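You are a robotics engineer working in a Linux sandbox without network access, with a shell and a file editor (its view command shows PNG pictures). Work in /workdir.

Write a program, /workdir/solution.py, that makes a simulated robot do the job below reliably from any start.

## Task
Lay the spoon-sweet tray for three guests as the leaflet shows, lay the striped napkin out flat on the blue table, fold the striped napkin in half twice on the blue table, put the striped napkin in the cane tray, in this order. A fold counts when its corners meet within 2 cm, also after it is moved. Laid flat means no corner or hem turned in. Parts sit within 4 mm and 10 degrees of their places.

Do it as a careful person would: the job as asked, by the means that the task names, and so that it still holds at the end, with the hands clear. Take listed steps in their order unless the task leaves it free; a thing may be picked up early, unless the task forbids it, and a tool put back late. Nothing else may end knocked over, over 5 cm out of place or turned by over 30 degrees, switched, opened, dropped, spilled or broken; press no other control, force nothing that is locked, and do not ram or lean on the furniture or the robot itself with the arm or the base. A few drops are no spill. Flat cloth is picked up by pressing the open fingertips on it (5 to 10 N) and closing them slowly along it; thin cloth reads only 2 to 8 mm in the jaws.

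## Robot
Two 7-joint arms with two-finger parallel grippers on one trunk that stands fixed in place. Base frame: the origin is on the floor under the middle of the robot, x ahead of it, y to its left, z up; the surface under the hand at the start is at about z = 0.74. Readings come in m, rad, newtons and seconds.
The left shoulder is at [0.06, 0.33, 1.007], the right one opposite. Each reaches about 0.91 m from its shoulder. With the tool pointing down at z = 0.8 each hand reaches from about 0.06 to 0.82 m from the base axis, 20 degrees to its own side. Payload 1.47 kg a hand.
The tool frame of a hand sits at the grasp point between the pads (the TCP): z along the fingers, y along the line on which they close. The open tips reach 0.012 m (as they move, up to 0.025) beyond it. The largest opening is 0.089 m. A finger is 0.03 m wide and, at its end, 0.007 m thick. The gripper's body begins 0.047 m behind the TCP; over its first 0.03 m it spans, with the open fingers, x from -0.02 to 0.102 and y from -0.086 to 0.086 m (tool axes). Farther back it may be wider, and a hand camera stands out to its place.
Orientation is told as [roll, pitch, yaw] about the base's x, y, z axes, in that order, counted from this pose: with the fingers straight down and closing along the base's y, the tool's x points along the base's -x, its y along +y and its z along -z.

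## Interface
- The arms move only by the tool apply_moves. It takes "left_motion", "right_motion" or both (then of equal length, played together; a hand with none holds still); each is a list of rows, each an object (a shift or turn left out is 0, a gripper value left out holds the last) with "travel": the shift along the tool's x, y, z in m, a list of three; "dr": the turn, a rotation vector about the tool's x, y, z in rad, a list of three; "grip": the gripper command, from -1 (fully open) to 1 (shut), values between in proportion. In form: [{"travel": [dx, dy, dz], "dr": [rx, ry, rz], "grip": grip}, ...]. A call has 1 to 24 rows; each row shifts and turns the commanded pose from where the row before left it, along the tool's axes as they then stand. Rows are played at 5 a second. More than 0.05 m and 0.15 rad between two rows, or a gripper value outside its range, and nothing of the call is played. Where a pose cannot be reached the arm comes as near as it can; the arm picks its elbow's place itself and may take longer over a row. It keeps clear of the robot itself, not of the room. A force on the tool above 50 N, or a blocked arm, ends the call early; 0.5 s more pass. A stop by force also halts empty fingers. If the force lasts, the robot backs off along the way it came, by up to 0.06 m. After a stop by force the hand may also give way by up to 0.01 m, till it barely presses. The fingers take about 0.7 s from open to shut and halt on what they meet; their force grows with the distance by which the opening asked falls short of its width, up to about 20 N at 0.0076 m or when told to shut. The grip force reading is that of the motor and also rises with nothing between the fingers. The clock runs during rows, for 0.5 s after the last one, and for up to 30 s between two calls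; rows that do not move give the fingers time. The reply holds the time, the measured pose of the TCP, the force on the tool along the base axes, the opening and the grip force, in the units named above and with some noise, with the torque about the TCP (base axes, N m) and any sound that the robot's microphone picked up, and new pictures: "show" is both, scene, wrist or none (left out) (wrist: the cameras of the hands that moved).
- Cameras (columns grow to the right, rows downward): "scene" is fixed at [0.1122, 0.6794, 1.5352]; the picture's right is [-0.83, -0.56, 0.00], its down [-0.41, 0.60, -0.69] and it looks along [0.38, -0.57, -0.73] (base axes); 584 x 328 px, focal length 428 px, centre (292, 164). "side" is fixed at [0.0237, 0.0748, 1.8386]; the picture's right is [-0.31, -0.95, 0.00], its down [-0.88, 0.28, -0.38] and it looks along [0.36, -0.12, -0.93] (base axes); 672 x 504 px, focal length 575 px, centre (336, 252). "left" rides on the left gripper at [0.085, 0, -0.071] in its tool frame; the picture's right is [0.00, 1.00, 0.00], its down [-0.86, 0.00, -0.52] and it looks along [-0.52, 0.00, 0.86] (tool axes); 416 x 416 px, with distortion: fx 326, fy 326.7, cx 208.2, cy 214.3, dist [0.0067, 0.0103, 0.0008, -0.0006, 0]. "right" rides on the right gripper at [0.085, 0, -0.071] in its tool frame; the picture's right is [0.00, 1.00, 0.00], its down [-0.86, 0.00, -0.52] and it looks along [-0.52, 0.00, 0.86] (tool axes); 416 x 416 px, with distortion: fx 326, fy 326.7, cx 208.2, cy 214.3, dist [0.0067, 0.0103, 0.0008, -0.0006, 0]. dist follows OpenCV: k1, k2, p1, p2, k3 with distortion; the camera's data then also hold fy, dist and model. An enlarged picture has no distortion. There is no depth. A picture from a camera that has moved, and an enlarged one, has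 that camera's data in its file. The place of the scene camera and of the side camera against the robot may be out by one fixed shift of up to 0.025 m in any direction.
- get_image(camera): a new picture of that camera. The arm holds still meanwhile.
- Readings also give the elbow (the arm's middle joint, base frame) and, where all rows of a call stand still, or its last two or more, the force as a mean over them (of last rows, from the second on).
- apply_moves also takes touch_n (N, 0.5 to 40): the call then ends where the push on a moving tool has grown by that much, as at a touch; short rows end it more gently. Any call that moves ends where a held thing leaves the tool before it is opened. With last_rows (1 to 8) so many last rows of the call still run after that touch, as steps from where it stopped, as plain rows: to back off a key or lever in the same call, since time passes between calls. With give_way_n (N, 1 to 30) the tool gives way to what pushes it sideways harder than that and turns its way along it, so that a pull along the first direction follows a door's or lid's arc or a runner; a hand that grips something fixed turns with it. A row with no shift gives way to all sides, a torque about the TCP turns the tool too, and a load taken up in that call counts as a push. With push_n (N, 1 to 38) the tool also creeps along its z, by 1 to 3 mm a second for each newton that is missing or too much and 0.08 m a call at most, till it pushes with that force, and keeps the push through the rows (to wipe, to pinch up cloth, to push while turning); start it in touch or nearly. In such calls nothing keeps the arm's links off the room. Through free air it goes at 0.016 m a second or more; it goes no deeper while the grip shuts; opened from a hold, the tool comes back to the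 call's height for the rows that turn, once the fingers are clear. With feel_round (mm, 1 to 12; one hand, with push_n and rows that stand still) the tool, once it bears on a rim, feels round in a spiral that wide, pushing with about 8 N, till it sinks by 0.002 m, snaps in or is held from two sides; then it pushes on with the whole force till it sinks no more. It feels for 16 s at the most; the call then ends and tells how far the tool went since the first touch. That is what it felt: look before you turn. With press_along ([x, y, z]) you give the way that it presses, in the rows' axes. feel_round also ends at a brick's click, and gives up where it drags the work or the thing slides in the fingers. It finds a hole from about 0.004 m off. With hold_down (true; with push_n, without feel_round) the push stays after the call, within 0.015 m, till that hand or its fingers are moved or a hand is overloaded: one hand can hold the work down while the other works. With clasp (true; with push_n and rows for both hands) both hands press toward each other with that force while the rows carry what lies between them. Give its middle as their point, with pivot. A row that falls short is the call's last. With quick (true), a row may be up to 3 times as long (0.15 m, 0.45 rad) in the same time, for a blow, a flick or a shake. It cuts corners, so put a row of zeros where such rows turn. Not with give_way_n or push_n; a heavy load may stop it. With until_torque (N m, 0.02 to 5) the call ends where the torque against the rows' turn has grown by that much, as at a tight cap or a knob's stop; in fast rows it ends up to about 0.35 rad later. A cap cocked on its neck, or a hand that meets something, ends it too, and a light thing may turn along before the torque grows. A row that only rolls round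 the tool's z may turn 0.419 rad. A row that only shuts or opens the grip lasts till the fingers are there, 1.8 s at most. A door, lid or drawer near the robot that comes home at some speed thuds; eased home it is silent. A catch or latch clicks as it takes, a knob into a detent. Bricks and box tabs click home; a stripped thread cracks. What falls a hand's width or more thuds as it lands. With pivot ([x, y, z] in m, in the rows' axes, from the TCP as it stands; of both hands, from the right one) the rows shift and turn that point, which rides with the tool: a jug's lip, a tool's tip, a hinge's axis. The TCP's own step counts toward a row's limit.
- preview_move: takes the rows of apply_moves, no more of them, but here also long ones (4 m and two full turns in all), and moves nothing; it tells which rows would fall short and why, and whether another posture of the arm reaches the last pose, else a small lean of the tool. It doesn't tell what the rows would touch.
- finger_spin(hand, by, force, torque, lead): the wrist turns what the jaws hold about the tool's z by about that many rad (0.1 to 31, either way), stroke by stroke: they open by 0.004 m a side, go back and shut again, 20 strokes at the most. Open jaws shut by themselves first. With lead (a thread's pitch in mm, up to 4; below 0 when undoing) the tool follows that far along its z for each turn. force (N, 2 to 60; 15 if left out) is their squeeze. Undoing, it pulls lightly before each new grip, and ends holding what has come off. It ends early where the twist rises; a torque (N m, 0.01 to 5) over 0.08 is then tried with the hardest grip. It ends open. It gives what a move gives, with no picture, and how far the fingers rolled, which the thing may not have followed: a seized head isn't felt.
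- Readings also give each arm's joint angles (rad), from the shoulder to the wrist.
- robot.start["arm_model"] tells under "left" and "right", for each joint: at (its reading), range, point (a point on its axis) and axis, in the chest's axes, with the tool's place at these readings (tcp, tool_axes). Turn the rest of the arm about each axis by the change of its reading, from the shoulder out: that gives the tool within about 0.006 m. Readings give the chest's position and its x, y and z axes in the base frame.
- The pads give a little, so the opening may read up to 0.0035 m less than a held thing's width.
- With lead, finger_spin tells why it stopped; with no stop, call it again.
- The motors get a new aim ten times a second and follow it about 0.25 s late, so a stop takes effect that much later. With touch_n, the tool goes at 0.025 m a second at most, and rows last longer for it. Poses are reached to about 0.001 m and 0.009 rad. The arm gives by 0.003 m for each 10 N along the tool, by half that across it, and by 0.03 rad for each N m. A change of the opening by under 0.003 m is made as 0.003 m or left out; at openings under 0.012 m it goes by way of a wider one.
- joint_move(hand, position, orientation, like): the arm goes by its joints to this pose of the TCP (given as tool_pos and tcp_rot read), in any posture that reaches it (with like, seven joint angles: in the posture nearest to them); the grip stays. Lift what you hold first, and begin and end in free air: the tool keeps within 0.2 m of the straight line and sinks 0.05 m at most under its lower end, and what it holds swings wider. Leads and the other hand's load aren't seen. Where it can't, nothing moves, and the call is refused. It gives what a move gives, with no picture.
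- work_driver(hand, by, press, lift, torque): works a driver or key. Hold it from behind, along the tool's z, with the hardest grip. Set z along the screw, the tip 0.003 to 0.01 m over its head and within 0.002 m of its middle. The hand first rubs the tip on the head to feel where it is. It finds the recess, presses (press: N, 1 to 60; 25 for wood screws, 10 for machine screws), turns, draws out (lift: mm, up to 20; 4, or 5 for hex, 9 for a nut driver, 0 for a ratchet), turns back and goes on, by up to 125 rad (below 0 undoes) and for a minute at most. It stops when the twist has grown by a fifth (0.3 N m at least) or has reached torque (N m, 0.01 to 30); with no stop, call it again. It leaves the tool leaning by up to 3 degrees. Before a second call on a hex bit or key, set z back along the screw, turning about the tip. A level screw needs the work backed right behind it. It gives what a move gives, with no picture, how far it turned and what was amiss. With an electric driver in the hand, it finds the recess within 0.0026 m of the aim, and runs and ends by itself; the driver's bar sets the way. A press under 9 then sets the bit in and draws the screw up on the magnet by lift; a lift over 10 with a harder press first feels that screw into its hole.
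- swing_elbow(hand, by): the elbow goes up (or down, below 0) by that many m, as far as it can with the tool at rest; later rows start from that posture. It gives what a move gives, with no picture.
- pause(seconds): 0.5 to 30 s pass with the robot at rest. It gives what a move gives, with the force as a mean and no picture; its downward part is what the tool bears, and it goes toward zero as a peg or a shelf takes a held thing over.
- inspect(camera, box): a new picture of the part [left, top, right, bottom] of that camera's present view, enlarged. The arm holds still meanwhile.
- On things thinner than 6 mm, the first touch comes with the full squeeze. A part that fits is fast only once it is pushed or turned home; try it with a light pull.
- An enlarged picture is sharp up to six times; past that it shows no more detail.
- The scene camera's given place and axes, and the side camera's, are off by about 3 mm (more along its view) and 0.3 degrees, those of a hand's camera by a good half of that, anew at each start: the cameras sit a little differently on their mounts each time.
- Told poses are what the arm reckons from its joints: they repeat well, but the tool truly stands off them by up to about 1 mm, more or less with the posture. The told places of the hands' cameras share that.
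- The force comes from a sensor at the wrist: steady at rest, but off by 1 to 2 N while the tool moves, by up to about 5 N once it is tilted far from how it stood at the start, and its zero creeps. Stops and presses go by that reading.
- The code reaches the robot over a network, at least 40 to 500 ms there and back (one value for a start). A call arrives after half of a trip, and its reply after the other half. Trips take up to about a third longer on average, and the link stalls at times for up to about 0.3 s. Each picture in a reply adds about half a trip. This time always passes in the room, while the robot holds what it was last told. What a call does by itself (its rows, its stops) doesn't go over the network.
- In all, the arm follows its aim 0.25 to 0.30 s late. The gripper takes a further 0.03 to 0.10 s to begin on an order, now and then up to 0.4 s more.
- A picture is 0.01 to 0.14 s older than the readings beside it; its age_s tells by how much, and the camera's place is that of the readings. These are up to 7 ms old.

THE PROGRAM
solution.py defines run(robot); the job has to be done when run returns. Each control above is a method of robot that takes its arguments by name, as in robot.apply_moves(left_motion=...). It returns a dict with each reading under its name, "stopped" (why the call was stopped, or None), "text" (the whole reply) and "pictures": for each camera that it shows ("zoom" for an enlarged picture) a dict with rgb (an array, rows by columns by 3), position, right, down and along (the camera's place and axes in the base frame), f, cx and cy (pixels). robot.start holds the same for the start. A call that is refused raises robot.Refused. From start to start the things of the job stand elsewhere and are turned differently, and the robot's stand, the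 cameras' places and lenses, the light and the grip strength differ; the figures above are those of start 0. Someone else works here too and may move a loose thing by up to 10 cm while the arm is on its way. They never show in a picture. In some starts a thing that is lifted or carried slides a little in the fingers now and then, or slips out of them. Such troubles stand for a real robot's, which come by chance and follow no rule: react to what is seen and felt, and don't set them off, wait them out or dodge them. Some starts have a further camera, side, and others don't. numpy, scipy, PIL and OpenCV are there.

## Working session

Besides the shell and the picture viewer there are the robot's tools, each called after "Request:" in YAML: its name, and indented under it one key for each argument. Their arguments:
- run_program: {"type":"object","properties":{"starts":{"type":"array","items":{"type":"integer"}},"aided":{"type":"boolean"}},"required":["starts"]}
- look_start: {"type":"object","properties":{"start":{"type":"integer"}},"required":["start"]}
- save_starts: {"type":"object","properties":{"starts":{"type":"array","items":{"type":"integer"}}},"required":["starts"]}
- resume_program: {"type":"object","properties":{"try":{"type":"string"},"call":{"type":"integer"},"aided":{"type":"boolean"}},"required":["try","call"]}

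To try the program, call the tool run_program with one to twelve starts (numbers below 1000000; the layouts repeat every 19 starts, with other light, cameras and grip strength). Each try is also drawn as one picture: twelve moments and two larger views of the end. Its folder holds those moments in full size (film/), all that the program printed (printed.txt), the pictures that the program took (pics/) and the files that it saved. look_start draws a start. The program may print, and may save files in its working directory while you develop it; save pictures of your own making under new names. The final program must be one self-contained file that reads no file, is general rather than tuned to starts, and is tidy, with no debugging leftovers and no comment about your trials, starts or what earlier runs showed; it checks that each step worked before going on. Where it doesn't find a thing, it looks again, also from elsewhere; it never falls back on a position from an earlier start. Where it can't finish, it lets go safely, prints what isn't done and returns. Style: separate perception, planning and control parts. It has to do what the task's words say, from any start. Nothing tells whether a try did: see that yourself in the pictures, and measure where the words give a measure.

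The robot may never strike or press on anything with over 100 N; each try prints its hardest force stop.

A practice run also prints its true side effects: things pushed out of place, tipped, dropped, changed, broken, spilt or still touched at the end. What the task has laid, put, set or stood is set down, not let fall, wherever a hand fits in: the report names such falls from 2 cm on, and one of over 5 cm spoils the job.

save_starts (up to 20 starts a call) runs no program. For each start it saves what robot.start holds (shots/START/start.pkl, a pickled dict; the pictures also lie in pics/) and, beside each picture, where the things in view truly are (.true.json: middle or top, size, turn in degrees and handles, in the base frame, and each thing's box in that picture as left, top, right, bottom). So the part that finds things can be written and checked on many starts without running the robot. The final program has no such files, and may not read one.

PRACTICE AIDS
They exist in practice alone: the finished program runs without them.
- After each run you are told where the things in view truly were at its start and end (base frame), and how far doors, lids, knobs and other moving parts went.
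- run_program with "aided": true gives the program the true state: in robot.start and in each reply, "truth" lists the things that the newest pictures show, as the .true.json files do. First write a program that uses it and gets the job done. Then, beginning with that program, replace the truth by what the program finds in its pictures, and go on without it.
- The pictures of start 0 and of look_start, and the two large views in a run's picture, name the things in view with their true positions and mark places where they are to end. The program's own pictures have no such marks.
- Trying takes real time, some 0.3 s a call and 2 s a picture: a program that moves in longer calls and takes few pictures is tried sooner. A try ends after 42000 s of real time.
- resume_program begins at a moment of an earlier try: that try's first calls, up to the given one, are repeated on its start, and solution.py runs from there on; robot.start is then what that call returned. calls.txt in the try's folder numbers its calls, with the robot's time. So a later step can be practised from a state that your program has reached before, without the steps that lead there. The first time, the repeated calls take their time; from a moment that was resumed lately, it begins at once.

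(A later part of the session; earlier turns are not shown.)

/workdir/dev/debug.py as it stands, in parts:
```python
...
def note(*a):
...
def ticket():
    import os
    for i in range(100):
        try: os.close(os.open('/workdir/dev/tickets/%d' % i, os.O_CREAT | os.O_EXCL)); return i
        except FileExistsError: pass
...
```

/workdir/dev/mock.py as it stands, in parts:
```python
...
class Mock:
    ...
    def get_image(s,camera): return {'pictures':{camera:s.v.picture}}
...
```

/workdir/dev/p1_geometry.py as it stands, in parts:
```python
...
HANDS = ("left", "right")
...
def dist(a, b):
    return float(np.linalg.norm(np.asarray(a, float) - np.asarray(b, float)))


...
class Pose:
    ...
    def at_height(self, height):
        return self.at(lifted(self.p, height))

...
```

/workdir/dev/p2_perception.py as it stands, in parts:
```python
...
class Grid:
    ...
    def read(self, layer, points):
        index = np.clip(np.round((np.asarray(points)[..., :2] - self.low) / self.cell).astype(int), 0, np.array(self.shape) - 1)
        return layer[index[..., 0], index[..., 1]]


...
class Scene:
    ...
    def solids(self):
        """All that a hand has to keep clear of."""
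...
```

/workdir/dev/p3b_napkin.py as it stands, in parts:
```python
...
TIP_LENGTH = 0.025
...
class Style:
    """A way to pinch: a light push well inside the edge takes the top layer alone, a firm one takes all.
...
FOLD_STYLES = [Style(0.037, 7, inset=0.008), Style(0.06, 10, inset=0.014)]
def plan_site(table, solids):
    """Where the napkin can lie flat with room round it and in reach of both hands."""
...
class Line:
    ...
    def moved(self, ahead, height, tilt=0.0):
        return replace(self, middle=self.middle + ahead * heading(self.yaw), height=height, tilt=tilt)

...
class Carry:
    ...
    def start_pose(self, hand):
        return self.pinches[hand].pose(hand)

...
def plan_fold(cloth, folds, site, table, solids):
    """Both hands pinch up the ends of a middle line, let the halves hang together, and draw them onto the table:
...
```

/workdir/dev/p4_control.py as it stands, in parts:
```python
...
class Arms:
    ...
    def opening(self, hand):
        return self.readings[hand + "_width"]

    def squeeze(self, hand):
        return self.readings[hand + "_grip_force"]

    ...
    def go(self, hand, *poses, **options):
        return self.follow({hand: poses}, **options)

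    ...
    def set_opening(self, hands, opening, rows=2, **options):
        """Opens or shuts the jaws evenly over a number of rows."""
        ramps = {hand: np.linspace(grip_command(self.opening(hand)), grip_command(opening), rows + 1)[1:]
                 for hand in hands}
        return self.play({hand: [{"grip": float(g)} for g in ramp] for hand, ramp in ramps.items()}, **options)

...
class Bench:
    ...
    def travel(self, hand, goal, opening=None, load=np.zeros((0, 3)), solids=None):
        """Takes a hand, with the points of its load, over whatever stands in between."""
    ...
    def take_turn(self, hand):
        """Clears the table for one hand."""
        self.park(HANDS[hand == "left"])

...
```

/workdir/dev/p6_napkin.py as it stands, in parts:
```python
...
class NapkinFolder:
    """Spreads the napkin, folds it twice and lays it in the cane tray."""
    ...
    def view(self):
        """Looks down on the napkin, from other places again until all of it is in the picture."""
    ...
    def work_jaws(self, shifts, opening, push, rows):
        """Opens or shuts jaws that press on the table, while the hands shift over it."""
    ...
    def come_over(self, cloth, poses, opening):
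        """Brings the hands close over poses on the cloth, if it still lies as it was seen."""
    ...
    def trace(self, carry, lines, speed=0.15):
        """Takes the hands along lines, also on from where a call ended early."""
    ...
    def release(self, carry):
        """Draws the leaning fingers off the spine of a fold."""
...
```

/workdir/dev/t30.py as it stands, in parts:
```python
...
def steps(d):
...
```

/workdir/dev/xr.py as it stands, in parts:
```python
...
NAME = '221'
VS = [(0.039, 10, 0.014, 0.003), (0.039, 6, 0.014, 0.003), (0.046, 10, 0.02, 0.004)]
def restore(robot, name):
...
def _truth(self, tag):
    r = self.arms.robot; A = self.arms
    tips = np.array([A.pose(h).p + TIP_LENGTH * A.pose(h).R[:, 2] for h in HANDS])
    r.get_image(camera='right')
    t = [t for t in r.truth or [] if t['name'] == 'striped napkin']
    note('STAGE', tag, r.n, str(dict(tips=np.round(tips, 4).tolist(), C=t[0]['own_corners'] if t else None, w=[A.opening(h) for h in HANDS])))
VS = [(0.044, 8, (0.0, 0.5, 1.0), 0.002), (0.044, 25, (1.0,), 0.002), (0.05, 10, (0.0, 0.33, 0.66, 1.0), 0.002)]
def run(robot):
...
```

```bash
cd /workdir; cat dev/p2b_napkin.py dev/p4_control.py dev/p9_run.py; cat dev/xj.py; cat dev/t42.py
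```

```text
NAPKIN_SIDE = 0.27
NAPKIN = Kind("napkin", (NAPKIN_SIDE / 2, NAPKIN_SIDE / 2), 0.0, 0.002, period=np.pi / 2)
SHORTEST_SIDES = np.array([(0.264, 0.264), (0.122, 0.255), (0.12, 0.12)])
LONGEST_SIDES = np.array([(0.29, 0.29), (0.15, 0.292), (0.152, 0.158)])
DEEPEST_FLAWS = (0.0068, 0.016, 0.016)
STRIPE_FROM_HEM = {True: 0.0445, False: 0.032}
REDNESS = np.array([1.0, -1.0, 0.0])


def is_cloth(colour):
    return colour @ WARMTH > 0.3


@dataclass
class Tip:
    """A place where the napkin's outline juts out: the way it points, the angle that the outline turns by,
    and how much it looks like one of the napkin's own corners."""
    xy: np.ndarray
    outward: np.ndarray
    turn: float
    likeness: float


@dataclass
class Flaw:
    """A place on the napkin's proper outline, and how far inside of it the cloth ends."""
    xy: np.ndarray
    outward: np.ndarray
    depth: float


class Cloth:
    """The napkin as views from above show it: the patch of warm colour on the table that has the most red in it."""

    def __init__(self, views, grid, scene):
        self.grid = grid
        in_picture = colour_field(views, grid, 0.001, lambda colour: 1) > 0
        views = [view.without(scene.solids()) for view in views]
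        warm = colour_field(views, grid, 0.001, is_cloth) * (scene.table.gap(grid.xy) < -0.002)
        self.red = colour_field(views, grid, 0.001, lambda colour: np.clip((colour @ REDNESS - 0.5) / 0.4, 0, 1))
        labels, count = ndimage.label(ndimage.binary_opening(warm > 0.5, iterations=2))
        reds = ndimage.sum_labels(self.red, labels, np.arange(1, count + 2))
        self.mask = ndimage.binary_fill_holes(labels == reds.argmax() + 1)
        self.share = self.mask.sum() * (grid.cell / NAPKIN_SIDE) ** 2
        self.found = self.share > 0.08
        self.whole = self.found and in_picture[ndimage.binary_dilation(self.mask, iterations=3)].all()
        self.inside = (ndimage.distance_transform_edt(self.mask) - ndimage.distance_transform_edt(~self.mask)) * grid.cell
        if self.found:
            self.centre = grid.xy[self.mask].mean(0)
            self.outline = grid.xy[self.mask & ~ndimage.binary_erosion(self.mask)]

    def box(self):
        return box_round(self.outline)

    def corners(self):
        """The outline's four outermost points, counterclockwise."""
        ways = heading(self.box().yaw + (np.arange(4) + 0.5) * np.pi / 2)
        return self.outline[(self.outline @ ways).argmax(0)]

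    def tips(self):
        """The places that stay outermost over a wide range of directions, counterclockwise."""
        ways = heading(np.arange(120) * np.pi / 60)
        outermost, tips = self.outline[(self.outline @ ways).argmax(0)], []
        close = np.linalg.norm(outermost[:, None] - outermost, axis=-1) < 0.008
        while close.sum(1).max() >= 8:
            group = close[close.sum(1).argmax()].copy()
            outward = unit(ways[:, group].sum(1))
            xy = self.outline[(self.outline @ outward).argmax()]
            tips.append(Tip(xy, outward, group.sum() * np.pi / 60, self.corner_likeness(xy)))
            close[group] = close[:, group] = False
        return sorted(tips, key=lambda tip: bearing(tip.outward))

    def corner_likeness(self, xy):
        """How well two hems at a right angle, with the first stripe at its proper distance, fit at a point."""
        spots = xy + patch((-0.002, 0, 0.002), (-0.002, 0, 0.002))
        angles, short, best = np.arange(0, 2 * np.pi, 0.06), np.linspace(0.003, 0.024, 6), 0.0
        cloth, red = self.mask.astype(np.float32), self.red
        for red_hem, mirror in itertools.product((True, False), (1, -1)):
            stripe = STRIPE_FROM_HEM[red_hem]
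            long = np.linspace(0.003, stripe + 0.005, 10)
            tests = [(1 - cloth, patch(short - 0.004, (-0.003, -0.007))), (1 - cloth, patch((-0.003, -0.007), long - 0.004)),
                     (cloth, patch(short, 0.002)), (cloth, patch(0.002, long)),
                     (cloth - red, patch(short[:4], np.linspace(0.008, stripe - 0.01, 4))),
                     (red, patch(short[:4], (stripe - 0.003, stripe + 0.003))),
                     (0.3 + 0.7 * red if red_hem else 1 - red, patch(short, 0.0015))]
            axes = np.stack([heading(angles).T, mirror * heading(angles + np.pi / 2).T], 1)
            shares = [self.grid.read(layer, spots[:, None, None] + points @ axes).mean(-1) for layer, points in tests]
            best = max(best, np.prod(shares, 0).max())
        return best

    def frame(self):
        """The points where straight lines along the four sides meet."""
        corners, lines = self.corners(), []
        for a, b in zip(corners, np.roll(corners, -1, 0)):
            along, across = ((self.outline - a) @ turn2(bearing(b - a))).T
            on_side = (np.abs(along - dist(a, b) / 2) < 0.43 * dist(a, b) + 0.002) & (np.abs(across) < 0.05)
            along, across = np.append(along[on_side], (0, 1e-3 + dist(a, b))), np.append(across[on_side], (0, 0))
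            slope, offset = 0.0, np.median(across)
            for _ in range(6):
                slope, offset = np.polyfit(along, across, 1, w=1 / np.hypot(1, (across - slope * along - offset) / 0.002))
            normal = turn2(bearing(b - a)) @ (-slope, 1)
            lines.append((*normal, normal @ a + offset))
        pairs = [np.array([lines[k - 1], lines[k]]) for k in range(4)]
        return np.array([np.linalg.lstsq(pair[:, :2], pair[:, 2], rcond=None)[0] for pair in pairs])

    def flaw(self):
        """The place where the napkin falls shortest of its frame."""
        frame = self.frame()
        spots = np.vstack(np.linspace(frame, np.roll(frame, 1, 0), 40))
        worst = spots[self.grid.read(self.inside, spots).argmin()]
        ranges = np.linalg.norm(self.outline - worst, axis=1)
        near = self.outline[ranges < 1.15 * ranges.min() + 1e-4].mean(0)
        return Flaw(worst, unit(unit(worst - near) + unit(worst - self.centre)), -self.grid.read(self.inside, worst))

    def has_size(self, folds, slack=0.0):
        """Whether the sides are as long as those of the napkin folded so many times."""
        framed, outer = (np.sort(np.linalg.norm(four - np.roll(four, 1, 0), axis=1)) for four in (self.frame(), self.corners()))
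        return ((framed > SHORTEST_SIDES[folds].repeat(2) - slack).all()
                and (np.maximum(framed, outer) < LONGEST_SIDES[folds].repeat(2) + slack).all())

    def lies_folded(self, folds, slack=0.0):
        """Whether the outline is that of the napkin folded so many times, with no corner or hem turned in."""
        return self.has_size(folds, slack) and self.flaw().depth < DEEPEST_FLAWS[folds] + slack

    def same_as(self, other):
        return other is not None and np.abs(other.grid.read(other.inside, self.outline)).mean() < 0.004

    def agrees_with(self, view, scene):
        """Whether a closer view still shows the napkin's edge where it was."""
        colour, seen = view.without(scene.solids()).sample(lifted(self.grid.xy, 0.001))
        band = seen & (np.abs(np.abs(self.inside) - 0.012) < 0.005) & (scene.table.gap(self.grid.xy) < -0.005)
        return band.sum() < 300 or (is_cloth(colour) == self.mask)[band].mean() > (0.85 if self.share > 0.9 else 0.72)


def stripes_in(view, scene):
    """The smallest rectangle round the napkin's stripes near the cane tray, or None if none lie in that tray."""
    grid = Grid.around(scene.basket.xy, 0.16, 0.001)
    view = view.without([solid for solid in scene.solids() if solid is not scene.basket])
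    red = grid.xy[ndimage.binary_opening(colour_field([view], grid, 0.01, lambda colour: colour @ REDNESS > 1.0) > 0.5, iterations=2)]
    if (scene.basket.gap(red) < -0.01).sum() > 200:
        return box_round(red)


def lies_stowed(stripes, basket):
    return (stripes is not None and basket.gap(stripes.corners()).max() < 0.0
            and 0.045 < min(stripes.kind.half) and abs(max(stripes.kind.half) - NAPKIN_SIDE / 4) < 0.011)

# ======================================================================================
# Control
# ======================================================================================

ROW_TIME = 0.2
ROWS_PER_CALL = 24
ROW_TURN = 0.14
STILL = {"travel": [0.0, 0.0, 0.0]}


def grip_command(opening):
    return float(np.clip(1 - 2 * opening / MAX_OPENING, -1, 1))


def row_between(a, b):
    return {"travel": (a.R.T @ (b.p - a.p)).tolist(), "dr": Rotation.from_matrix(a.R.T @ b.R).as_rotvec().tolist()}


class Arms:
    """Moves the hands along straight stretches and keeps the newest readings."""

    def __init__(self, robot):
        self.robot = robot
        self.readings = robot.start

    def pose(self, hand):
        p = np.array(self.readings[hand + "_tool_pos"])
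        R = Rotation.from_euler("xyz", self.readings[hand + "_tcp_rot"]).as_matrix() @ TOOL_DOWN
        last_joint = self.readings[hand + "_joint angles"][6] * (1 if hand == "left" else -1)
        return Pose.from_axes(p, R, bearing(p - 0.2 * R[:, 2] - SHOULDER[hand]) + np.pi + last_joint)

    def opening(self, hand):
        return self.readings[hand + "_width"]

    def squeeze(self, hand):
        return self.readings[hand + "_grip_force"]

    def force(self, hand):
        return np.array(self.readings[hand + "_ft_force"])

    def play(self, rows, **options):
        """Plays rows and tells how the call ended: done, touch, lost, short or blocked."""
        self.readings = self.robot.apply_moves(**{hand + "_motion": r for hand, r in rows.items()}, **options)
        stopped = self.readings["stopped"]
        if stopped:
            return "touch" if "as was asked" in stopped else "lost" if "held" in stopped else "blocked"
        return "short" if "out of reach" in self.readings["text"] else "done"

    def rows(self, ways, speed, opening=None):
        """Rows of equal number that take each hand through its poses."""
        tracks = {hand: [self.pose(hand)] for hand in ways}
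        for goals in zip(*ways.values()):
            goals = {hand: wound(hand, goal) for hand, goal in zip(ways, goals)}
            steps = 1
            for hand, b in goals.items():
                a = tracks[hand][-1]
                steps = max(steps, dist(a.p, b.p) / (speed * ROW_TIME),
                            (abs(b.yaw - a.yaw) + dist(a.lean, b.lean)) / ROW_TURN)
            steps = int(np.ceil(steps))
            for hand, b in goals.items():
                a = tracks[hand][-1]
                tracks[hand] += [a.mix(b, (i + 1) / steps) for i in range(steps)]
        grip = {} if opening is None else {"grip": grip_command(opening)}
        return {hand: [dict(row_between(a, b), **grip) for a, b in zip(track, track[1:])] for hand, track in tracks.items()}

    def follow(self, ways, speed=0.22, opening=None, **options):
        rows = self.rows(ways, speed, opening)
        count = len(next(iter(rows.values())))
        for first in range(0, count, ROWS_PER_CALL):
            outcome = self.play({hand: r[first:first + ROWS_PER_CALL] for hand, r in rows.items()}, **options)
            if outcome != "done":
                return outcome
        return "done"

    def go(self, hand, *poses, **options):
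        return self.follow({hand: poses}, **options)

    def settle(self, hand, pose, point=(0.0, 0.0, 0.0), tolerance=0.0004):
        """Takes out what the joints' friction leaves of a move, judged at a point that rides with the tool."""
        for _ in range(4):
            now = self.pose(hand)
            off = pose.p + pose.R @ point - now.p - now.R @ point
            if np.linalg.norm(off * [1, 1, 0.3]) < tolerance:
                break
            self.go(hand, now.at(now.p + off))

    def set_opening(self, hands, opening, rows=2, **options):
        """Opens or shuts the jaws evenly over a number of rows."""
        ramps = {hand: np.linspace(grip_command(self.opening(hand)), grip_command(opening), rows + 1)[1:]
                 for hand in hands}
        return self.play({hand: [{"grip": float(g)} for g in ramp] for hand, ramp in ramps.items()}, **options)

    def rest(self, seconds=0.5):
        self.readings = self.robot.pause(seconds=seconds)

    def raise_elbow(self, hand):
        """Swings the elbow back over the line from shoulder to hand if it has drifted aside."""
        pose = self.pose(hand)
        ahead = unit((pose.p - 0.247 * pose.R[:, 2] - SHOULDER[hand])[:2])
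        elbow = np.array(self.readings[hand + "_elbow"]) - SHOULDER[hand]
        if abs(ahead[0] * elbow[1] - ahead[1] * elbow[0]) > 0.06:
            try:
                self.readings = self.robot.swing_elbow(hand=hand, by=0.15)
            except self.robot.Refused:
                pass

    def unwind(self, hand):
        """Where the shoulder has wound up, brings it back with the hand staying where it is, high in free air."""
        joints, pose = list(self.readings[hand + "_joint angles"]), self.pose(hand)
        if abs(joints[2]) > 0.6:
            joints[:3] = -SIDE[hand] * bearing(arm_links(hand, pose)[0]), 0.0, 0.0
            joints[4] = 0.0
            try:
                self.readings = self.robot.joint_move(hand=hand, position=self.readings[hand + "_tool_pos"],
                                                      orientation=self.readings[hand + "_tcp_rot"], like=joints)
            except self.robot.Refused:
                pass
            note('UNWIND', hand, self.readings[hand + "_joint angles"])

    def picture(self, hand):
        return self.robot.get_image(camera=hand)["pictures"][hand]


class Setback(Exception):
    """An attempt that failed in a way that another one may mend."""


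def persist(complaint, step, *arguments, attempts=6):
    """Repeats a step after each setback, and gives up with the complaint in the end."""
    for _ in range(attempts):
        try:
            return step(*arguments)
        except Setback as setback:
            note('SETBACK', setback)
            reason = setback
    raise Trouble(f"{complaint}: {reason}")


class Bench:
    """The arms, their cameras and the scene: looking, and getting about."""

    def __init__(self, robot):
        self.arms, self.scene = Arms(robot), Scene()
        self.mounts = {hand: np.zeros(6) for hand in HANDS}
        self.tints = {hand: TABLE_TINT for hand in HANDS}
        self.calibrated = set()

    def look(self, hand):
        arms = self.arms
        view = View(arms.picture(hand), hand, arms.pose(hand), arms.opening(hand), self.mounts[hand], self.tints[hand])
        self.tints[hand] = view.tint
        return view

    def travel(self, hand, goal, opening=None, load=np.zeros((0, 3)), solids=None):
        """Takes a hand, with the points of its load, over whatever stands in between."""
        start = self.arms.pose(hand)
        body = np.vstack([hand_points(self.arms.opening(hand) if opening is None else opening), load])
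        route = plan_route(hand, start, goal, body, self.scene.solids() if solids is None else solids)
        if opening is not None and route[0].height > start.height + 0.005:
            self.arms.go(hand, route[0])
        outcome = self.arms.go(hand, *route, opening=opening)
        if outcome == "short":
            self.arms.raise_elbow(hand)
            outcome = self.arms.go(hand, *route[-2:])
        return outcome

    def park(self, hand):
        if dist(self.arms.pose(hand).p, PARKED[hand].p) > 0.02:
            self.travel(hand, PARKED[hand])
        self.arms.unwind(hand)

    def take_turn(self, hand):
        """Clears the table for one hand."""
        self.park(HANDS[hand == "left"])

    def survey(self):
        """Looks the whole table over with both hands, from other places again while something is missing."""
        arms = self.arms
        arms.follow({hand: [arms.pose(hand).at_height(0.36)] for hand in HANDS})
        arms.follow({hand: [survey_pose(hand, SURVEY_SPOTS[hand][0], 0.1)] for hand in HANDS}, opening=MAX_OPENING)
        for shift, slant in ((0.0, 0.1), (0.06, -0.1)):
            views = []
            for hand in HANDS:
                arms.raise_elbow(hand)
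                for spot in SURVEY_SPOTS[hand]:
                    arms.go(hand, survey_pose(hand, np.add(spot, shift), slant))
                    views.append(self.look(hand))
                arms.go(hand, PARKED[hand])
            if self.scene.survey(views):
                break
        note('survey', [(t.kind.name, t.xy, round(t.yaw, 2), round(getattr(t, 'match', 0), 2)) for t in self.scene.standing()])
        return views

    def calibrate(self, hand, tray):
        """Finds how a hand's camera truly sits, from views of a tray with the tool turned on the spot."""
        if hand in self.calibrated:
            return
        views = []
        for pose in calibration_poses(hand, tray, self.scene.solids()):
            self.travel(hand, pose, MAX_OPENING)
            view, before = self.look(hand), tray.xy
            if self.scene.refresh(view, tray):
                views = (views if dist(before, tray.xy) < 0.009 else []) + [view.without(self.scene.upright())]
        if len(views) >= 3:
            found = fit(views, tray, (0.008, 0.004, 0.002, 0.002), mount=self.mounts[hand])
            tray.xy, tray.yaw = found.xy, found.yaw
            self.calibrated.add(hand)
            note('mount', hand, self.mounts[hand] * 1000, found.score)


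def run(robot):
    bench = Bench(robot)
    try:
        bench.survey()
        TrayLayer(bench).lay()
        NapkinFolder(bench).tidy_away()
    except Trouble as trouble:
        print("Not done:", trouble)
    for hand in HANDS:
        bench.park(hand)

import random
LIMIT = 78 * 60
def _truth(self, tag):
    r = self.arms.robot; A = self.arms
    tips = np.array([A.pose(h).p + TIP_LENGTH * A.pose(h).R[:, 2] for h in HANDS])
    r.get_image(camera='right')
    t = [t for t in r.truth or [] if t['name'] == 'striped napkin']
    note('STAGE', tag, r.n, str(dict(tips=np.round(tips, 4).tolist(), C=t[0]['own_corners'] if t else None, w=[A.opening(h) for h in HANDS])))
def _fold(self, cloth, folds):
    OPT.update(clamp=random.choice((0.005, 0.012)), ridge=0.02); note('OPT', *(['clamp=%g' % OPT['clamp']] if folds else []))
    carry = plan_fold(cloth, folds, self.site, self.scene.table, self.scene.solids())
    if not carry or carry.margin < -0.008:
        note('NOFOLD', carry and carry.margin); self.spread(cloth); raise Setback("it lies out of reach")
    note('FOLD', carry.up[0], carry.down[-1], carry.margin)
    (self.clamp_ridge if folds else self.pinch_up)(cloth, carry)
    if folds: _truth(self, 'C')
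    self.trace(carry, carry.up, 0.12)
    if folds: _truth(self, 'H')
    self.trace(carry, carry.down, 0.12)
    if folds: _truth(self, 'std')
    self.release(carry)
NapkinFolder.fold = _fold
_view = NapkinFolder.view
def _timed_view(self):
    if _time.time() - _T0 > LIMIT: raise Trouble('time')
    return _view(self)
NapkinFolder.view = _timed_view
def run(robot):
    random.seed(ticket()); OPT.update(rounds=60, again=True)
    B = Bench(robot); B.survey()
    try: TrayLayer(B).lay()
    except Trouble as t: note('TROUBLE', t)
    note('TRAY DONE', robot.n); robot.tag = 'cloth'
    try: NapkinFolder(B).tidy_away()
    except Trouble as t: note('TROUBLE', t)
    for hand in HANDS: B.park(hand)
# fold 2 outcomes with the lower layer's protrusion before, and decomposition of the error afterwards
import sys,re,glob,ast,numpy as np
rows=[]
for pat in sys.argv[1:]:
  for d in sorted(glob.glob('/workdir/runs/'+pat)):
    on=False; C0=None; f1=None
    for l in open(d+'/log.txt'):
        m=re.match(r'  #\d+ pic right look<view.*?(\[\[.*\]\])',l)
        if m: C0=np.array(ast.literal_eval(m[1]))
        if l.startswith('SNAP view') and on and C0 is not None:
            on=False
            if not p: continue
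            a,b=L[0],L[1]; ahead=np.array([np.cos(a[2]),np.sin(a[2])]); along=np.array([-ahead[1],ahead[0]])
            rel=np.c_[(pre[:,:2]-a[:2])@along,(pre[:,:2]-a[:2])@ahead]
            sg=np.sign(rel[:,0].mean())
            A=[i for i in range(4) if rel[i,1]>0]; B=[i for i in range(4) if rel[i,1]<=0]
            if len(A)!=2: continue
            # lower layer = the adjacent pair with the smaller summed z
            pairs=[(i,j) for i in A for j in B if (i-j)%2]
            lo,hi=sorted(pairs,key=lambda q:pre[q[0],2]+pre[q[1],2])
            prot=[sg*(rel[lo[k],0]-rel[hi[k],0])*1000 for k in (0,1)]; sh=[(rel[lo[k],1]-rel[hi[k],1])*1000 for k in (0,1)]
            ah=np.array([np.cos(b[2]),np.sin(b[2])]); al=np.array([-ah[1],ah[0]])*sg
            R=np.c_[(C0[:,:2]-b[:2])@al,(C0[:,:2]-b[:2])@ah]*1000; way=-np.sign(R[:,1].mean()); R[:,1]*=-way
            k=0 if way>0 else 1
            order=[hi[k],lo[k],lo[1-k],hi[1-k]]
            P=C0[:,None]-C0
            print(d[-12:-9],d[-3:],'prot %3.0f %3.0f sh %3.0f %3.0f'%(*prot,*sh),'mid %3.0f %3.0f in %2.0f'%(500*(rel[lo[0],1]+rel[lo[1],1]),500*(rel[hi[0],1]+rel[hi[1],1]),1000*(sg*(rel[lo[0],0]+rel[lo[1],0])/2-a[3]/2)),'%-20s'%p,'E%3.0f'%(1000*np.linalg.norm(P,axis=-1).max()),'| side',*['%4.0f'%R[i,0] for i in order],'| len',*['%4.0f'%R[i,1] for i in order],'| z',*['%2.0f'%(1000*(C0[i,2]-.74)) for i in order],'#'+l.split()[2], 'Lopen' if sg>0 else 'Ropen')
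        if l.startswith('FOLD'):
            L=[np.array(list(map(float,x))) for x in re.findall(r'Line\((\S+) (\S+) y(\S+) s(\S+) ',l)]
            on=len(L)==2 and L[0][3]<0.2; pre=C0; p=None
        if on and l.startswith('PINCH'):
            m=re.search(r'opening=([\d.]+), push=(\d+)',l)
            p=('%s/%s '%m.groups() if m else '')+' '.join(l.split()[1:3])[:20]
```

```bash
cd /workdir; cat dev/debug.py; cat dev/build.py
```

```text
# ---- debug wrapper (not in the final program)
import pickle as _pk, time as _time, builtins as _bi, traceback as _tb
_log = open('log.txt', 'w'); _T0 = _time.time()
def note(*a):
    if a and a[0] == 'HANG':
        if OPT.get('watch'):
            r = a[1]; A = Arms(r); A.readings = r.last; m = (A.pose('left').p + A.pose('right').p) / 2 - [0, 0, 0.14]; p = _SPY[0].start0
            d = m - p['position']; u = p['cx'] + p['f'] * (d @ p['right']) / (d @ p['along']); v = p['cy'] + p['f'] * (d @ p['down']) / (d @ p['along'])
            try: r.inspect(camera='scene', box=[int(max(u - 85, 0)), int(max(v - 85, 0)), int(min(u + 85, 584)), int(min(v + 85, 328))]); note('SNAP hang', r.n)
            except Exception as e: note(e)
        return
    if a and a[0] == 'CLOTH':
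        c = a[1]; t = [t for t in _SPY[0].truth or [] if t['name'] == 'striped napkin']; C = np.array(t[0]['own_corners']) if t else None
        return note('SNAP view', a[2], 'share %.2f' % c.share, 'box', np.round(2000 * np.sort(c.box().kind.half)).astype(int), 'd', round(1000 * c.flaw().depth),
                    *(['T', t[0]['lies_open'], [round(dist(C[i], C[j]) * 1000) for i, j in ((0, 1), (1, 2), (2, 3), (3, 0), (0, 2), (1, 3))], 'z', np.round((C[:, 2] - .74) * 1000).astype(int)] if t else []))
    with np.printoptions(precision=4, suppress=True, linewidth=200):
        _bi.print(*[round(x, 4) if isinstance(x, float) else x for x in a], file=_log); _log.flush()
Pose.__repr__ = lambda s: 'P(%.4f %.4f h%.4f y%.2f l%.2f,%.2f)' % (s.p[0], s.p[1], s.p[2]-TABLE_Z, s.yaw, *s.lean)
class Spy:
    def __init__(s, robot):
        s._r = robot; s.start = robot.start; s.Refused = robot.Refused; s.n = 0; s.last = robot.start; s.truth = robot.start.get('truth'); s.tag = ''; s.start0 = robot.start.get('pictures', {}).get('scene')
    def __getattr__(s, name):
        f = getattr(s._r, name)
        def call(**kw):
            rep = f(**kw); s.n += 1
            import sys
            fr = sys._getframe(1); chain = []
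            while fr and len(chain) < 9: chain.append(fr.f_code.co_name); fr = fr.f_back
            chain = [c for c in chain if c not in ('play', 'follow', 'go', 'picture', 'run', '_run', '<module>', '_run_code', '_run_module_as_main','<listcomp>','<genexpr>')][:3]
            if 'time_s' in rep:
                s.last = rep; A = Arms(s); A.readings = rep
                hs = [h for h in HANDS if h + '_motion' in kw or kw.get('hand') == h] or (list(HANDS) if name == 'pause' else [])
                ex = [l[:30]+'..'+l[-80:] if 'reach' in l else l[:75] for l in rep['text'].split('\n') if not l.startswith(('time_s','left_','right_','chest','left joints','right joints','stops so'))]
                ex = ['touch' if 'force on the tool changed' in e else e for e in ex]
                note('  #%d t%.0f/%.0f %s' % (s.n, rep['time_s'], _time.time()-_T0, '<'.join(chain)), *['%s %r F%s w%.4f g%.0f' % (h[0].upper(), A.pose(h), str(rep[h+'_ft_force']).replace(' ',''), rep[h+'_width'], rep[h+'_grip_force']) for h in hs], *ex)
            for k, p in rep.get('pictures', {}).items():
                s.truth = rep.get('truth')
                _pk.dump(dict(p, truth=rep.get('truth'), camera=kw.get('camera'), box=kw.get('box'), readings={a: b for a, b in s.last.items() if a.startswith(('left_', 'right_', 'time'))}, chain=chain), open('c%03d.pkl' % s.n, 'wb'))
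                nap = [t for t in rep.get('truth') or [] if t['name'] == 'striped napkin']
                note('  #%d pic %s %s' % (s.n, kw.get('camera'), '<'.join(chain)), *([str(nap[0]['own_corners']).replace(' ',''), nap[0]['lies_open']] if nap and s.tag == 'cloth' else []))
            return rep
        return call
_refresh = Scene.refresh
def _spy_refresh(self, view, thing, held=(), **kw):
    masked = view.without([o for o in (*self.upright(), *held) if o is not thing]); before = (thing.xy, thing.yaw)
    r = _refresh(self, view, thing, held, **kw)
    n = _SPY[0].n; _pk.dump(dict(n=n, kind=thing.kind.name, before=before, after=(thing.xy, thing.yaw), lift=thing.lift, clear=np.packbits(masked.clear), eye=view.eye, axes=view.axes, ok=r), open('f%03d_%s.pk' % (n, thing.kind.name[-4:]), 'wb'))
    return r
Scene.refresh = _spy_refresh
_align = Scene.align_tray
def _spy_align(self, view, landmark, held):
    masked = view.without([*self.upright(), held]); b = self.tray.xy; r = _align(self, view, landmark, held); n = _SPY[0].n
    _pk.dump(dict(n=n, kind=landmark.kind.name, radius=landmark.kind.radius, before=(landmark.xy, landmark.yaw), after=(landmark.xy + self.tray.xy - b, landmark.yaw), lift=0, clear=np.packbits(masked.clear), eye=view.eye, axes=view.axes, ok=r), open('f%03d_align.pk' % n, 'wb'))
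    return r
Scene.align_tray = _spy_align
_SPY = []
_run = run
def run(robot):
    try:
        _SPY.append(Spy(robot)); return _run(_SPY[0])
    except Exception:
        note(_tb.format_exc()); raise

Tip.__repr__ = lambda s: 'Tip(%.3f %.3f t%.1f l%.2f)' % (*s.xy, s.turn, s.likeness)
Line.__repr__ = lambda s: 'Line(%.3f %.3f y%.2f s%.3f h%.3f)' % (*s.middle, s.yaw, s.span, s.height)
def ticket():
    import os
    for i in range(100):
        try: os.close(os.open('/workdir/dev/tickets/%d' % i, os.O_CREAT | os.O_EXCL)); return i
        except FileExistsError: pass
def save(name, *things):
    _pk.dump(things, open(name, 'wb'))
import sys,glob,re
args=sys.argv[1:]
src=''.join(open(f).read() for f in sorted(glob.glob('/workdir/dev/p[0-9]*.py'),key=lambda f:f.replace('_','0')))
if 'final' in args:
    src=re.sub(r'(?m)^\s*note\(.*\)\n','',src)
else:
    for a in args: src+='\n'+open(a).read()
    src+=open('/workdir/dev/debug.py').read()
open('/workdir/solution.py','w').write(src)
compile(src,'solution.py','exec')
```

```bash
cd /workdir; grep -n "def tip_length" -A6 dev/p3_planning.py dev/p1_geometry.py; grep -n "def room_alone" -A8 dev/p3_planning.py; cat dev/t28.py; cut -c1-230 runs/050*/log.txt | sed -n '8,48p'
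```

```text
dev/p1_geometry.py:164:def tip_length(opening):
dev/p1_geometry.py-165-    """How far the fingertips reach beyond the TCP."""
dev/p1_geometry.py-166-    return float(np.interp(opening, [0.0, 0.02, 0.04, 0.05, 0.062, 0.075, MAX_OPENING],
dev/p1_geometry.py-167-                           [0.0248, 0.025, 0.024, 0.0228, 0.0208, 0.0175, 0.012]))
64:def room_alone(hand, pose):
65-    """The margin of a pose that one hand takes while the other is parked."""
66-    margin = reach_margin(hand, pose)
67-    return min(margin, arms_apart({**PARKED, hand: pose})) if margin > 0 and SIDE[hand] * pose.p[1] < 0 else margin
68-
69-
70-def grasp_pose(thing, yaw, tilt):
71-    grip = GRIPS[thing.kind.name]
72-    rise = (tip_length(grip.width) if abs(tilt) < 0.3 or grip.tips_at < 0.02 else 0.018) * np.cos(tilt)
# fold stages: corners relative to the held line: (along the line from its middle, ahead, down) in mm
import sys,re,glob,ast,numpy as np
F=int(sys.argv[2])
for d in sorted(glob.glob('/workdir/runs/'+sys.argv[1])):
    on=False; C0=None
    for l in open(d+'/log.txt'):
        m=re.match(r'  #\d+ pic right look<view.*?(\[\[.*\]\])',l)
        if m:
            C0=np.array(ast.literal_eval(m[1]))
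            if on:
                D=sorted(np.linalg.norm(a-b) for i,a in enumerate(C0) for b in C0[:i]); print('    R', 'E%.0f'%(1000*D[-1]) if F==2 else 'e%.0f %.0f'%(1000*D[0],1000*D[1]), l.split()[0]); on=False
        if l.startswith('FOLD'):
            on=(float(re.search(r' s([\d.]+)',l)[1])<0.2)==(F==2); pre=C0
        if on and l.startswith('PINCH'): print(d[-3:],re.search(r'opening=([\d.]+), push=(\d+)',l).groups(),*l.split()[1:3])
        if on and l.startswith('STAGE'):
            w=l.split(None,3); x=ast.literal_eval(w[3])
            if x['C'] is None: continue
            T=np.array(x['tips']); C=np.array(x['C']); a=(T[0]-T[1])[:2]; s=np.linalg.norm(a); a/=s; b=np.array([a[1],-a[0]]); mid=T.mean(0)
            rel=lambda C:np.c_[(C[:,:2]-mid[:2])@a,(C[:,:2]-mid[:2])@b,mid[2]-C[:,2]]*1000
            if w[1] in 'PC':
                R0=rel(pre); order=np.lexsort((R0[:,0]*(F==1)+R0[:,2]*(F==2),R0[:,1]>0)); print('    0 s%.0f'%(s*1000),*['%4.0f %4.0f    |'%tuple(r[:2]) for r in R0[order]])
            R=rel(C)[order]; D=sorted(np.linalg.norm(p-q) for i,p in enumerate(C) for q in C[:i])
            print('%5s     '%w[1],*['%4.0f %4.0f %3.0f|'%tuple(r) for r in R],('E%.0f'%(1000*D[-1]) if F==2 else 'e%.0f %.0f'%(1000*D[0],1000*D[1])) if w[1]!='P' else '')
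PINCH l r 0.0159 Style(opening=0.044, push=8, cover=1.0, inset=0.005, turn=0.0)
  #4 t396/8 travel<come_over R P(0.4492 -0.0550 h0.1298 y1.70 l-0.01,0.05) F[0.2,-0.6,0.0] w0.0442 g0
  #5 t397/9 come_over R P(0.4503 -0.0543 h0.0420 y1.70 l-0.01,0.06) F[0.2,-0.4,0.1] w0.0442 g0
  #6 t399/12 touch_down<work_jaws R P(0.4506 -0.0549 h0.0260 y1.70 l-0.01,0.06) F[0.3,-0.4,1.2] w0.0442 g0 touch
  #7 t403/28 work_jaws R P(0.4519 -0.0536 h0.0270 y1.70 l-0.00,0.06) F[0.3,-0.7,7.1] w0.0029 g17
STEP 0.0 0.0029 17.4
  #8 pic right _truth [[0.334,-0.182,0.744],[0.595,-0.145,0.744],[0.596,-0.145,0.742],[0.336,-0.178,0.741]] 0.46
STAGE P 8 {'tips': [[0.2502, 0.6206, 1.0781], [0.4519, -0.052, 0.7421]], 'C': [[0.334, -0.182, 0.744], [0.595, -0.145, 0.744], [0.596, -0.145, 0.742], [0.336, -0.178, 0.741]], 'w': [0.04, 0.0029]}
  #9 t404/33  R P(0.4499 -0.0545 h0.0296 y1.70 l-0.00,0.07) F[0.1,-0.5,0.4] w0.0029 g18
  #10 t406/38 set_opening R P(0.4499 -0.0544 h0.0296 y1.70 l-0.00,0.07) F[0.2,-0.4,0.3] w0.0435 g0
  #11 t408/41  R P(0.4580 -0.1154 h0.0377 y1.70 l-0.01,0.06) F[-0.1,-0.5,0.3] w0.0435 g0
  #12 t409/44 touch_down<work_jaws R P(0.4587 -0.1152 h0.0260 y1.70 l-0.01,0.06) F[0.1,-0.4,0.8] w0.0435 g0 touch
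  #13 t412/56 work_jaws R P(0.4600 -0.1143 h0.0269 y1.70 l-0.00,0.06) F[0.2,-0.8,6.7] w0.0026 g28
STEP 0.5 0.0026 27.8
  #14 pic right _truth [[0.364,-0.194,0.744],[0.574,-0.155,0.749],[0.586,-0.15,0.746],[0.356,-0.187,0.741]] 0.42
STAGE S 14 {'tips': [[0.2502, 0.6206, 1.0781], [0.4599, -0.1128, 0.7419]], 'C': [[0.364, -0.194, 0.744], [0.574, -0.155, 0.749], [0.586, -0.15, 0.746], [0.356, -0.187, 0.741]], 'w': [0.04, 0.0026]}
  #15 t414/63  R P(0.4582 -0.1152 h0.0299 y1.70 l-0.01,0.05) F[0.1,-0.3,0.1] w0.0026 g28
  #16 t415/69 set_opening R P(0.4584 -0.1152 h0.0300 y1.70 l-0.01,0.06) F[0.1,-0.6,0.1] w0.0445 g0
  #17 t417/70  R P(0.4653 -0.1750 h0.0603 y1.70 l-0.01,0.07) F[0.0,-0.5,0.1] w0.0445 g0
  #18 pic right  [[0.359,-0.195,0.744],[0.574,-0.156,0.747],[0.586,-0.151,0.743],[0.352,-0.188,0.741]] 0.43
SNAP T 18
  #19 t419/72 travel<come_over<pinch_up R P(0.4657 -0.1737 h0.1298 y1.70 l-0.01,0.06) F[0.0,-0.5,-0.2] w0.0445 g0
  #20 t424/75 travel<come_over<pinch_up L P(0.4497 -0.0442 h0.1296 y4.84 l0.01,-0.06) F[0.2,0.5,0.8] w0.0442 g0
  #21 t425/76 come_over<pinch_up L P(0.4476 -0.0450 h0.0418 y4.84 l0.01,-0.06) F[-0.2,0.2,0.6] w0.0442 g0 R P(0.4658 -0.1738 h0.0416 y1.70 l-0.01,0.06) F[0.1,-0.5,0.2] w0.0445 g0
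  #22 t427/79 touch_down<work_jaws<pinch_up L P(0.4487 -0.0449 h0.0252 y4.84 l0.01,-0.06) F[-0.2,0.3,1.3] w0.0442 g0 touch
  #23 t429/84 touch_down<work_jaws<pinch_up R P(0.4659 -0.1740 h0.0255 y1.70 l-0.01,0.06) F[-0.3,-0.8,1.0] w0.0445 g0 touch
  #24 t438/134 work_jaws<pinch_up L P(0.4498 -0.0469 h0.0261 y4.84 l0.01,-0.06) F[0.0,0.4,8.1] w0.0026 g28 R P(0.4676 -0.1729 h0.0267 y1.70 l0.00,0.06) F[-0.1,-0.8,7.5] w0.0045 g3
  #25 t439/139 set_opening<pinch_up R P(0.4676 -0.1729 h0.0267 y1.70 l0.00,0.06) F[0.0,-0.5,7.6] w0.0045 g3
  #26 t440/144 set_opening<pinch_up R P(0.4676 -0.1729 h0.0267 y1.70 l0.00,0.06) F[0.0,-0.8,7.4] w0.0045 g3
  #27 t440/149 set_opening<pinch_up R P(0.4676 -0.1729 h0.0267 y1.70 l0.00,0.06) F[0.0,-0.9,7.6] w0.0045 g3
PINCH l2.6 r4.5 0.0159 Style(opening=0.044, push=8, cover=1.0, inset=0.005, turn=0.0)
  #28 pic right _truth [[0.376,-0.191,0.744],[0.561,-0.157,0.745],[0.573,-0.15,0.742],[0.366,-0.183,0.741]] 0.37
STAGE S 28 {'tips': [[0.4502, -0.0484, 0.7411], [0.4676, -0.1714, 0.7417]], 'C': [[0.376, -0.191, 0.744], [0.561, -0.157, 0.745], [0.573, -0.15, 0.742], [0.366, -0.183, 0.741]], 'w': [0.0026, 0.0045]}
SQ 27.9 2.6
  #29 t442/157 trace L P(0.4475 -0.0431 h0.0354 y4.84 l0.01,-0.06) F[0.2,-1.5,0.5] w0.0026 g28 R P(0.4633 -0.1746 h0.0351 y1.70 l-0.01,0.06) F[-0.1,1.1,0.4] w0.0029 g28
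  #30 pic right _truth [[0.368,-0.185,0.744],[0.552,-0.159,0.747],[0.564,-0.152,0.743],[0.359,-0.176,0.741]] 0.37
STAGE U 30 {'tips': [[0.4476, -0.0447, 0.7504], [0.463, -0.1732, 0.7501]], 'C': [[0.368, -0.185, 0.744], [0.552, -0.159, 0.747], [0.564, -0.152, 0.743], [0.359, -0.176, 0.741]], 'w': [0.0026, 0.0029]}
  #31 pic right  [[0.368,-0.185,0.744],[0.552,-0.159,0.747],[0.564,-0.152,0.743],[0.359,-0.176,0.741]] 0.37
SNAP U 31
  #32 t446/176 trace L P(0.3290 -0.0584 h0.1657 y4.84 l0.00,-0.06) F[0.1,0.1,0.8] w0.0026 g28 R P(0.3457 -0.1892 h0.1668 y1.70 l-0.01,0.06) F[0.1,-0.4,0.1] w0.0029 g28
  #33 pic right _truth [[0.343,-0.193,0.788],[0.369,-0.182,0.791],[0.371,-0.172,0.78],[0.341,-0.178,0.773]] 0.07
```

```bash
cd /workdir; python3 - <<'E'
s=open('dev/xr.py').read()
i=s.index("VS = [(0.044, 8, (0.0, 0.5")
s=s[:i]+'''VS = [(0.044, 8, (0.0, 0.25, 0.5, 0.75), 0.004, 0.04), (0.044, 8, (0.45,), 0.004, 0.04), (0.044, 8, (0.3, 0.65), 0.004, 0.04)]
def run(robot):
    V = ticket(); robot.tag = 'cloth'
    B = restore(robot, NAME); F = NapkinFolder(B); S = B.scene; A = B.arms
    F.site = plan_site(S.table, [s for s in S.solids() if s is not S.basket]); note('TRAY DONE')
    cloth = F.view(); w, push, steps, over, nip = VS[V]; note('VARIANT', VS[V])
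    FOLD_STYLES[1] = style = Style(w, push, inset=0.008)
    carry = plan_fold(cloth, 1, F.site, S.table, S.solids())
    C = np.array([t for t in robot.truth if t['name'] == 'striped napkin'][0]['own_corners'])[:, :2].mean(0)
    oh, sp = sorted(HANDS, key=lambda h: dist(carry.pinches[h].xy, C))
    note('FOLD', carry.up[0], carry.down[-1], carry.margin); note('PINCH', 'l r', carry.margin, style)
    end, far = carry.start_pose(oh), carry.start_pose(sp)
    B.take_turn(oh); H = TIP_LENGTH + over
    for t in steps:
        pose = end.moved((far.xy - end.xy) * (1 - t) * 0.95)
        if t == steps[0]:
            F.come_over(None, {oh: pose}, w); F.work_jaws({oh: np.zeros(2)}, 0.0, push, round(w / 0.005))
        else:
            A.go(oh, pose.at_height(H), speed=0.08); A.set_opening([oh], 0.0, rows=5)
        note('STEP', t, A.opening(oh), A.squeeze(oh)); _truth(F, 'P' if t == steps[0] else 'S')
        if t == steps[0]: A.go(oh, A.pose(oh).at_height(H), speed=0.03)
        A.set_opening([oh], nip, rows=2)
    A.go(oh, end.at_height(H), speed=0.08)
    B.travel(sp, far.at_height(0.1), nip); A.go(sp, far.at_height(0.05), speed=0.12); robot.get_image(camera=oh); note('SNAP', 'T', robot.n)
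    A.go(sp, far.at_height(H), speed=0.06); A.set_opening(HANDS, 0.0, rows=6)
    _truth(F, 'S'); note('SQ', A.squeeze('left'), A.squeeze('right'))
    F.trace(carry, carry.up, 0.12); _truth(F, 'H')
    F.trace(carry, carry.down, 0.12); _truth(F, 'std')
    F.release(carry); F.view()
'''
open('dev/xr.py','w').write(s)
E
rm -f dev/tickets/*; python3 dev/build.py dev/xr.py
```

```text
(no output)
```

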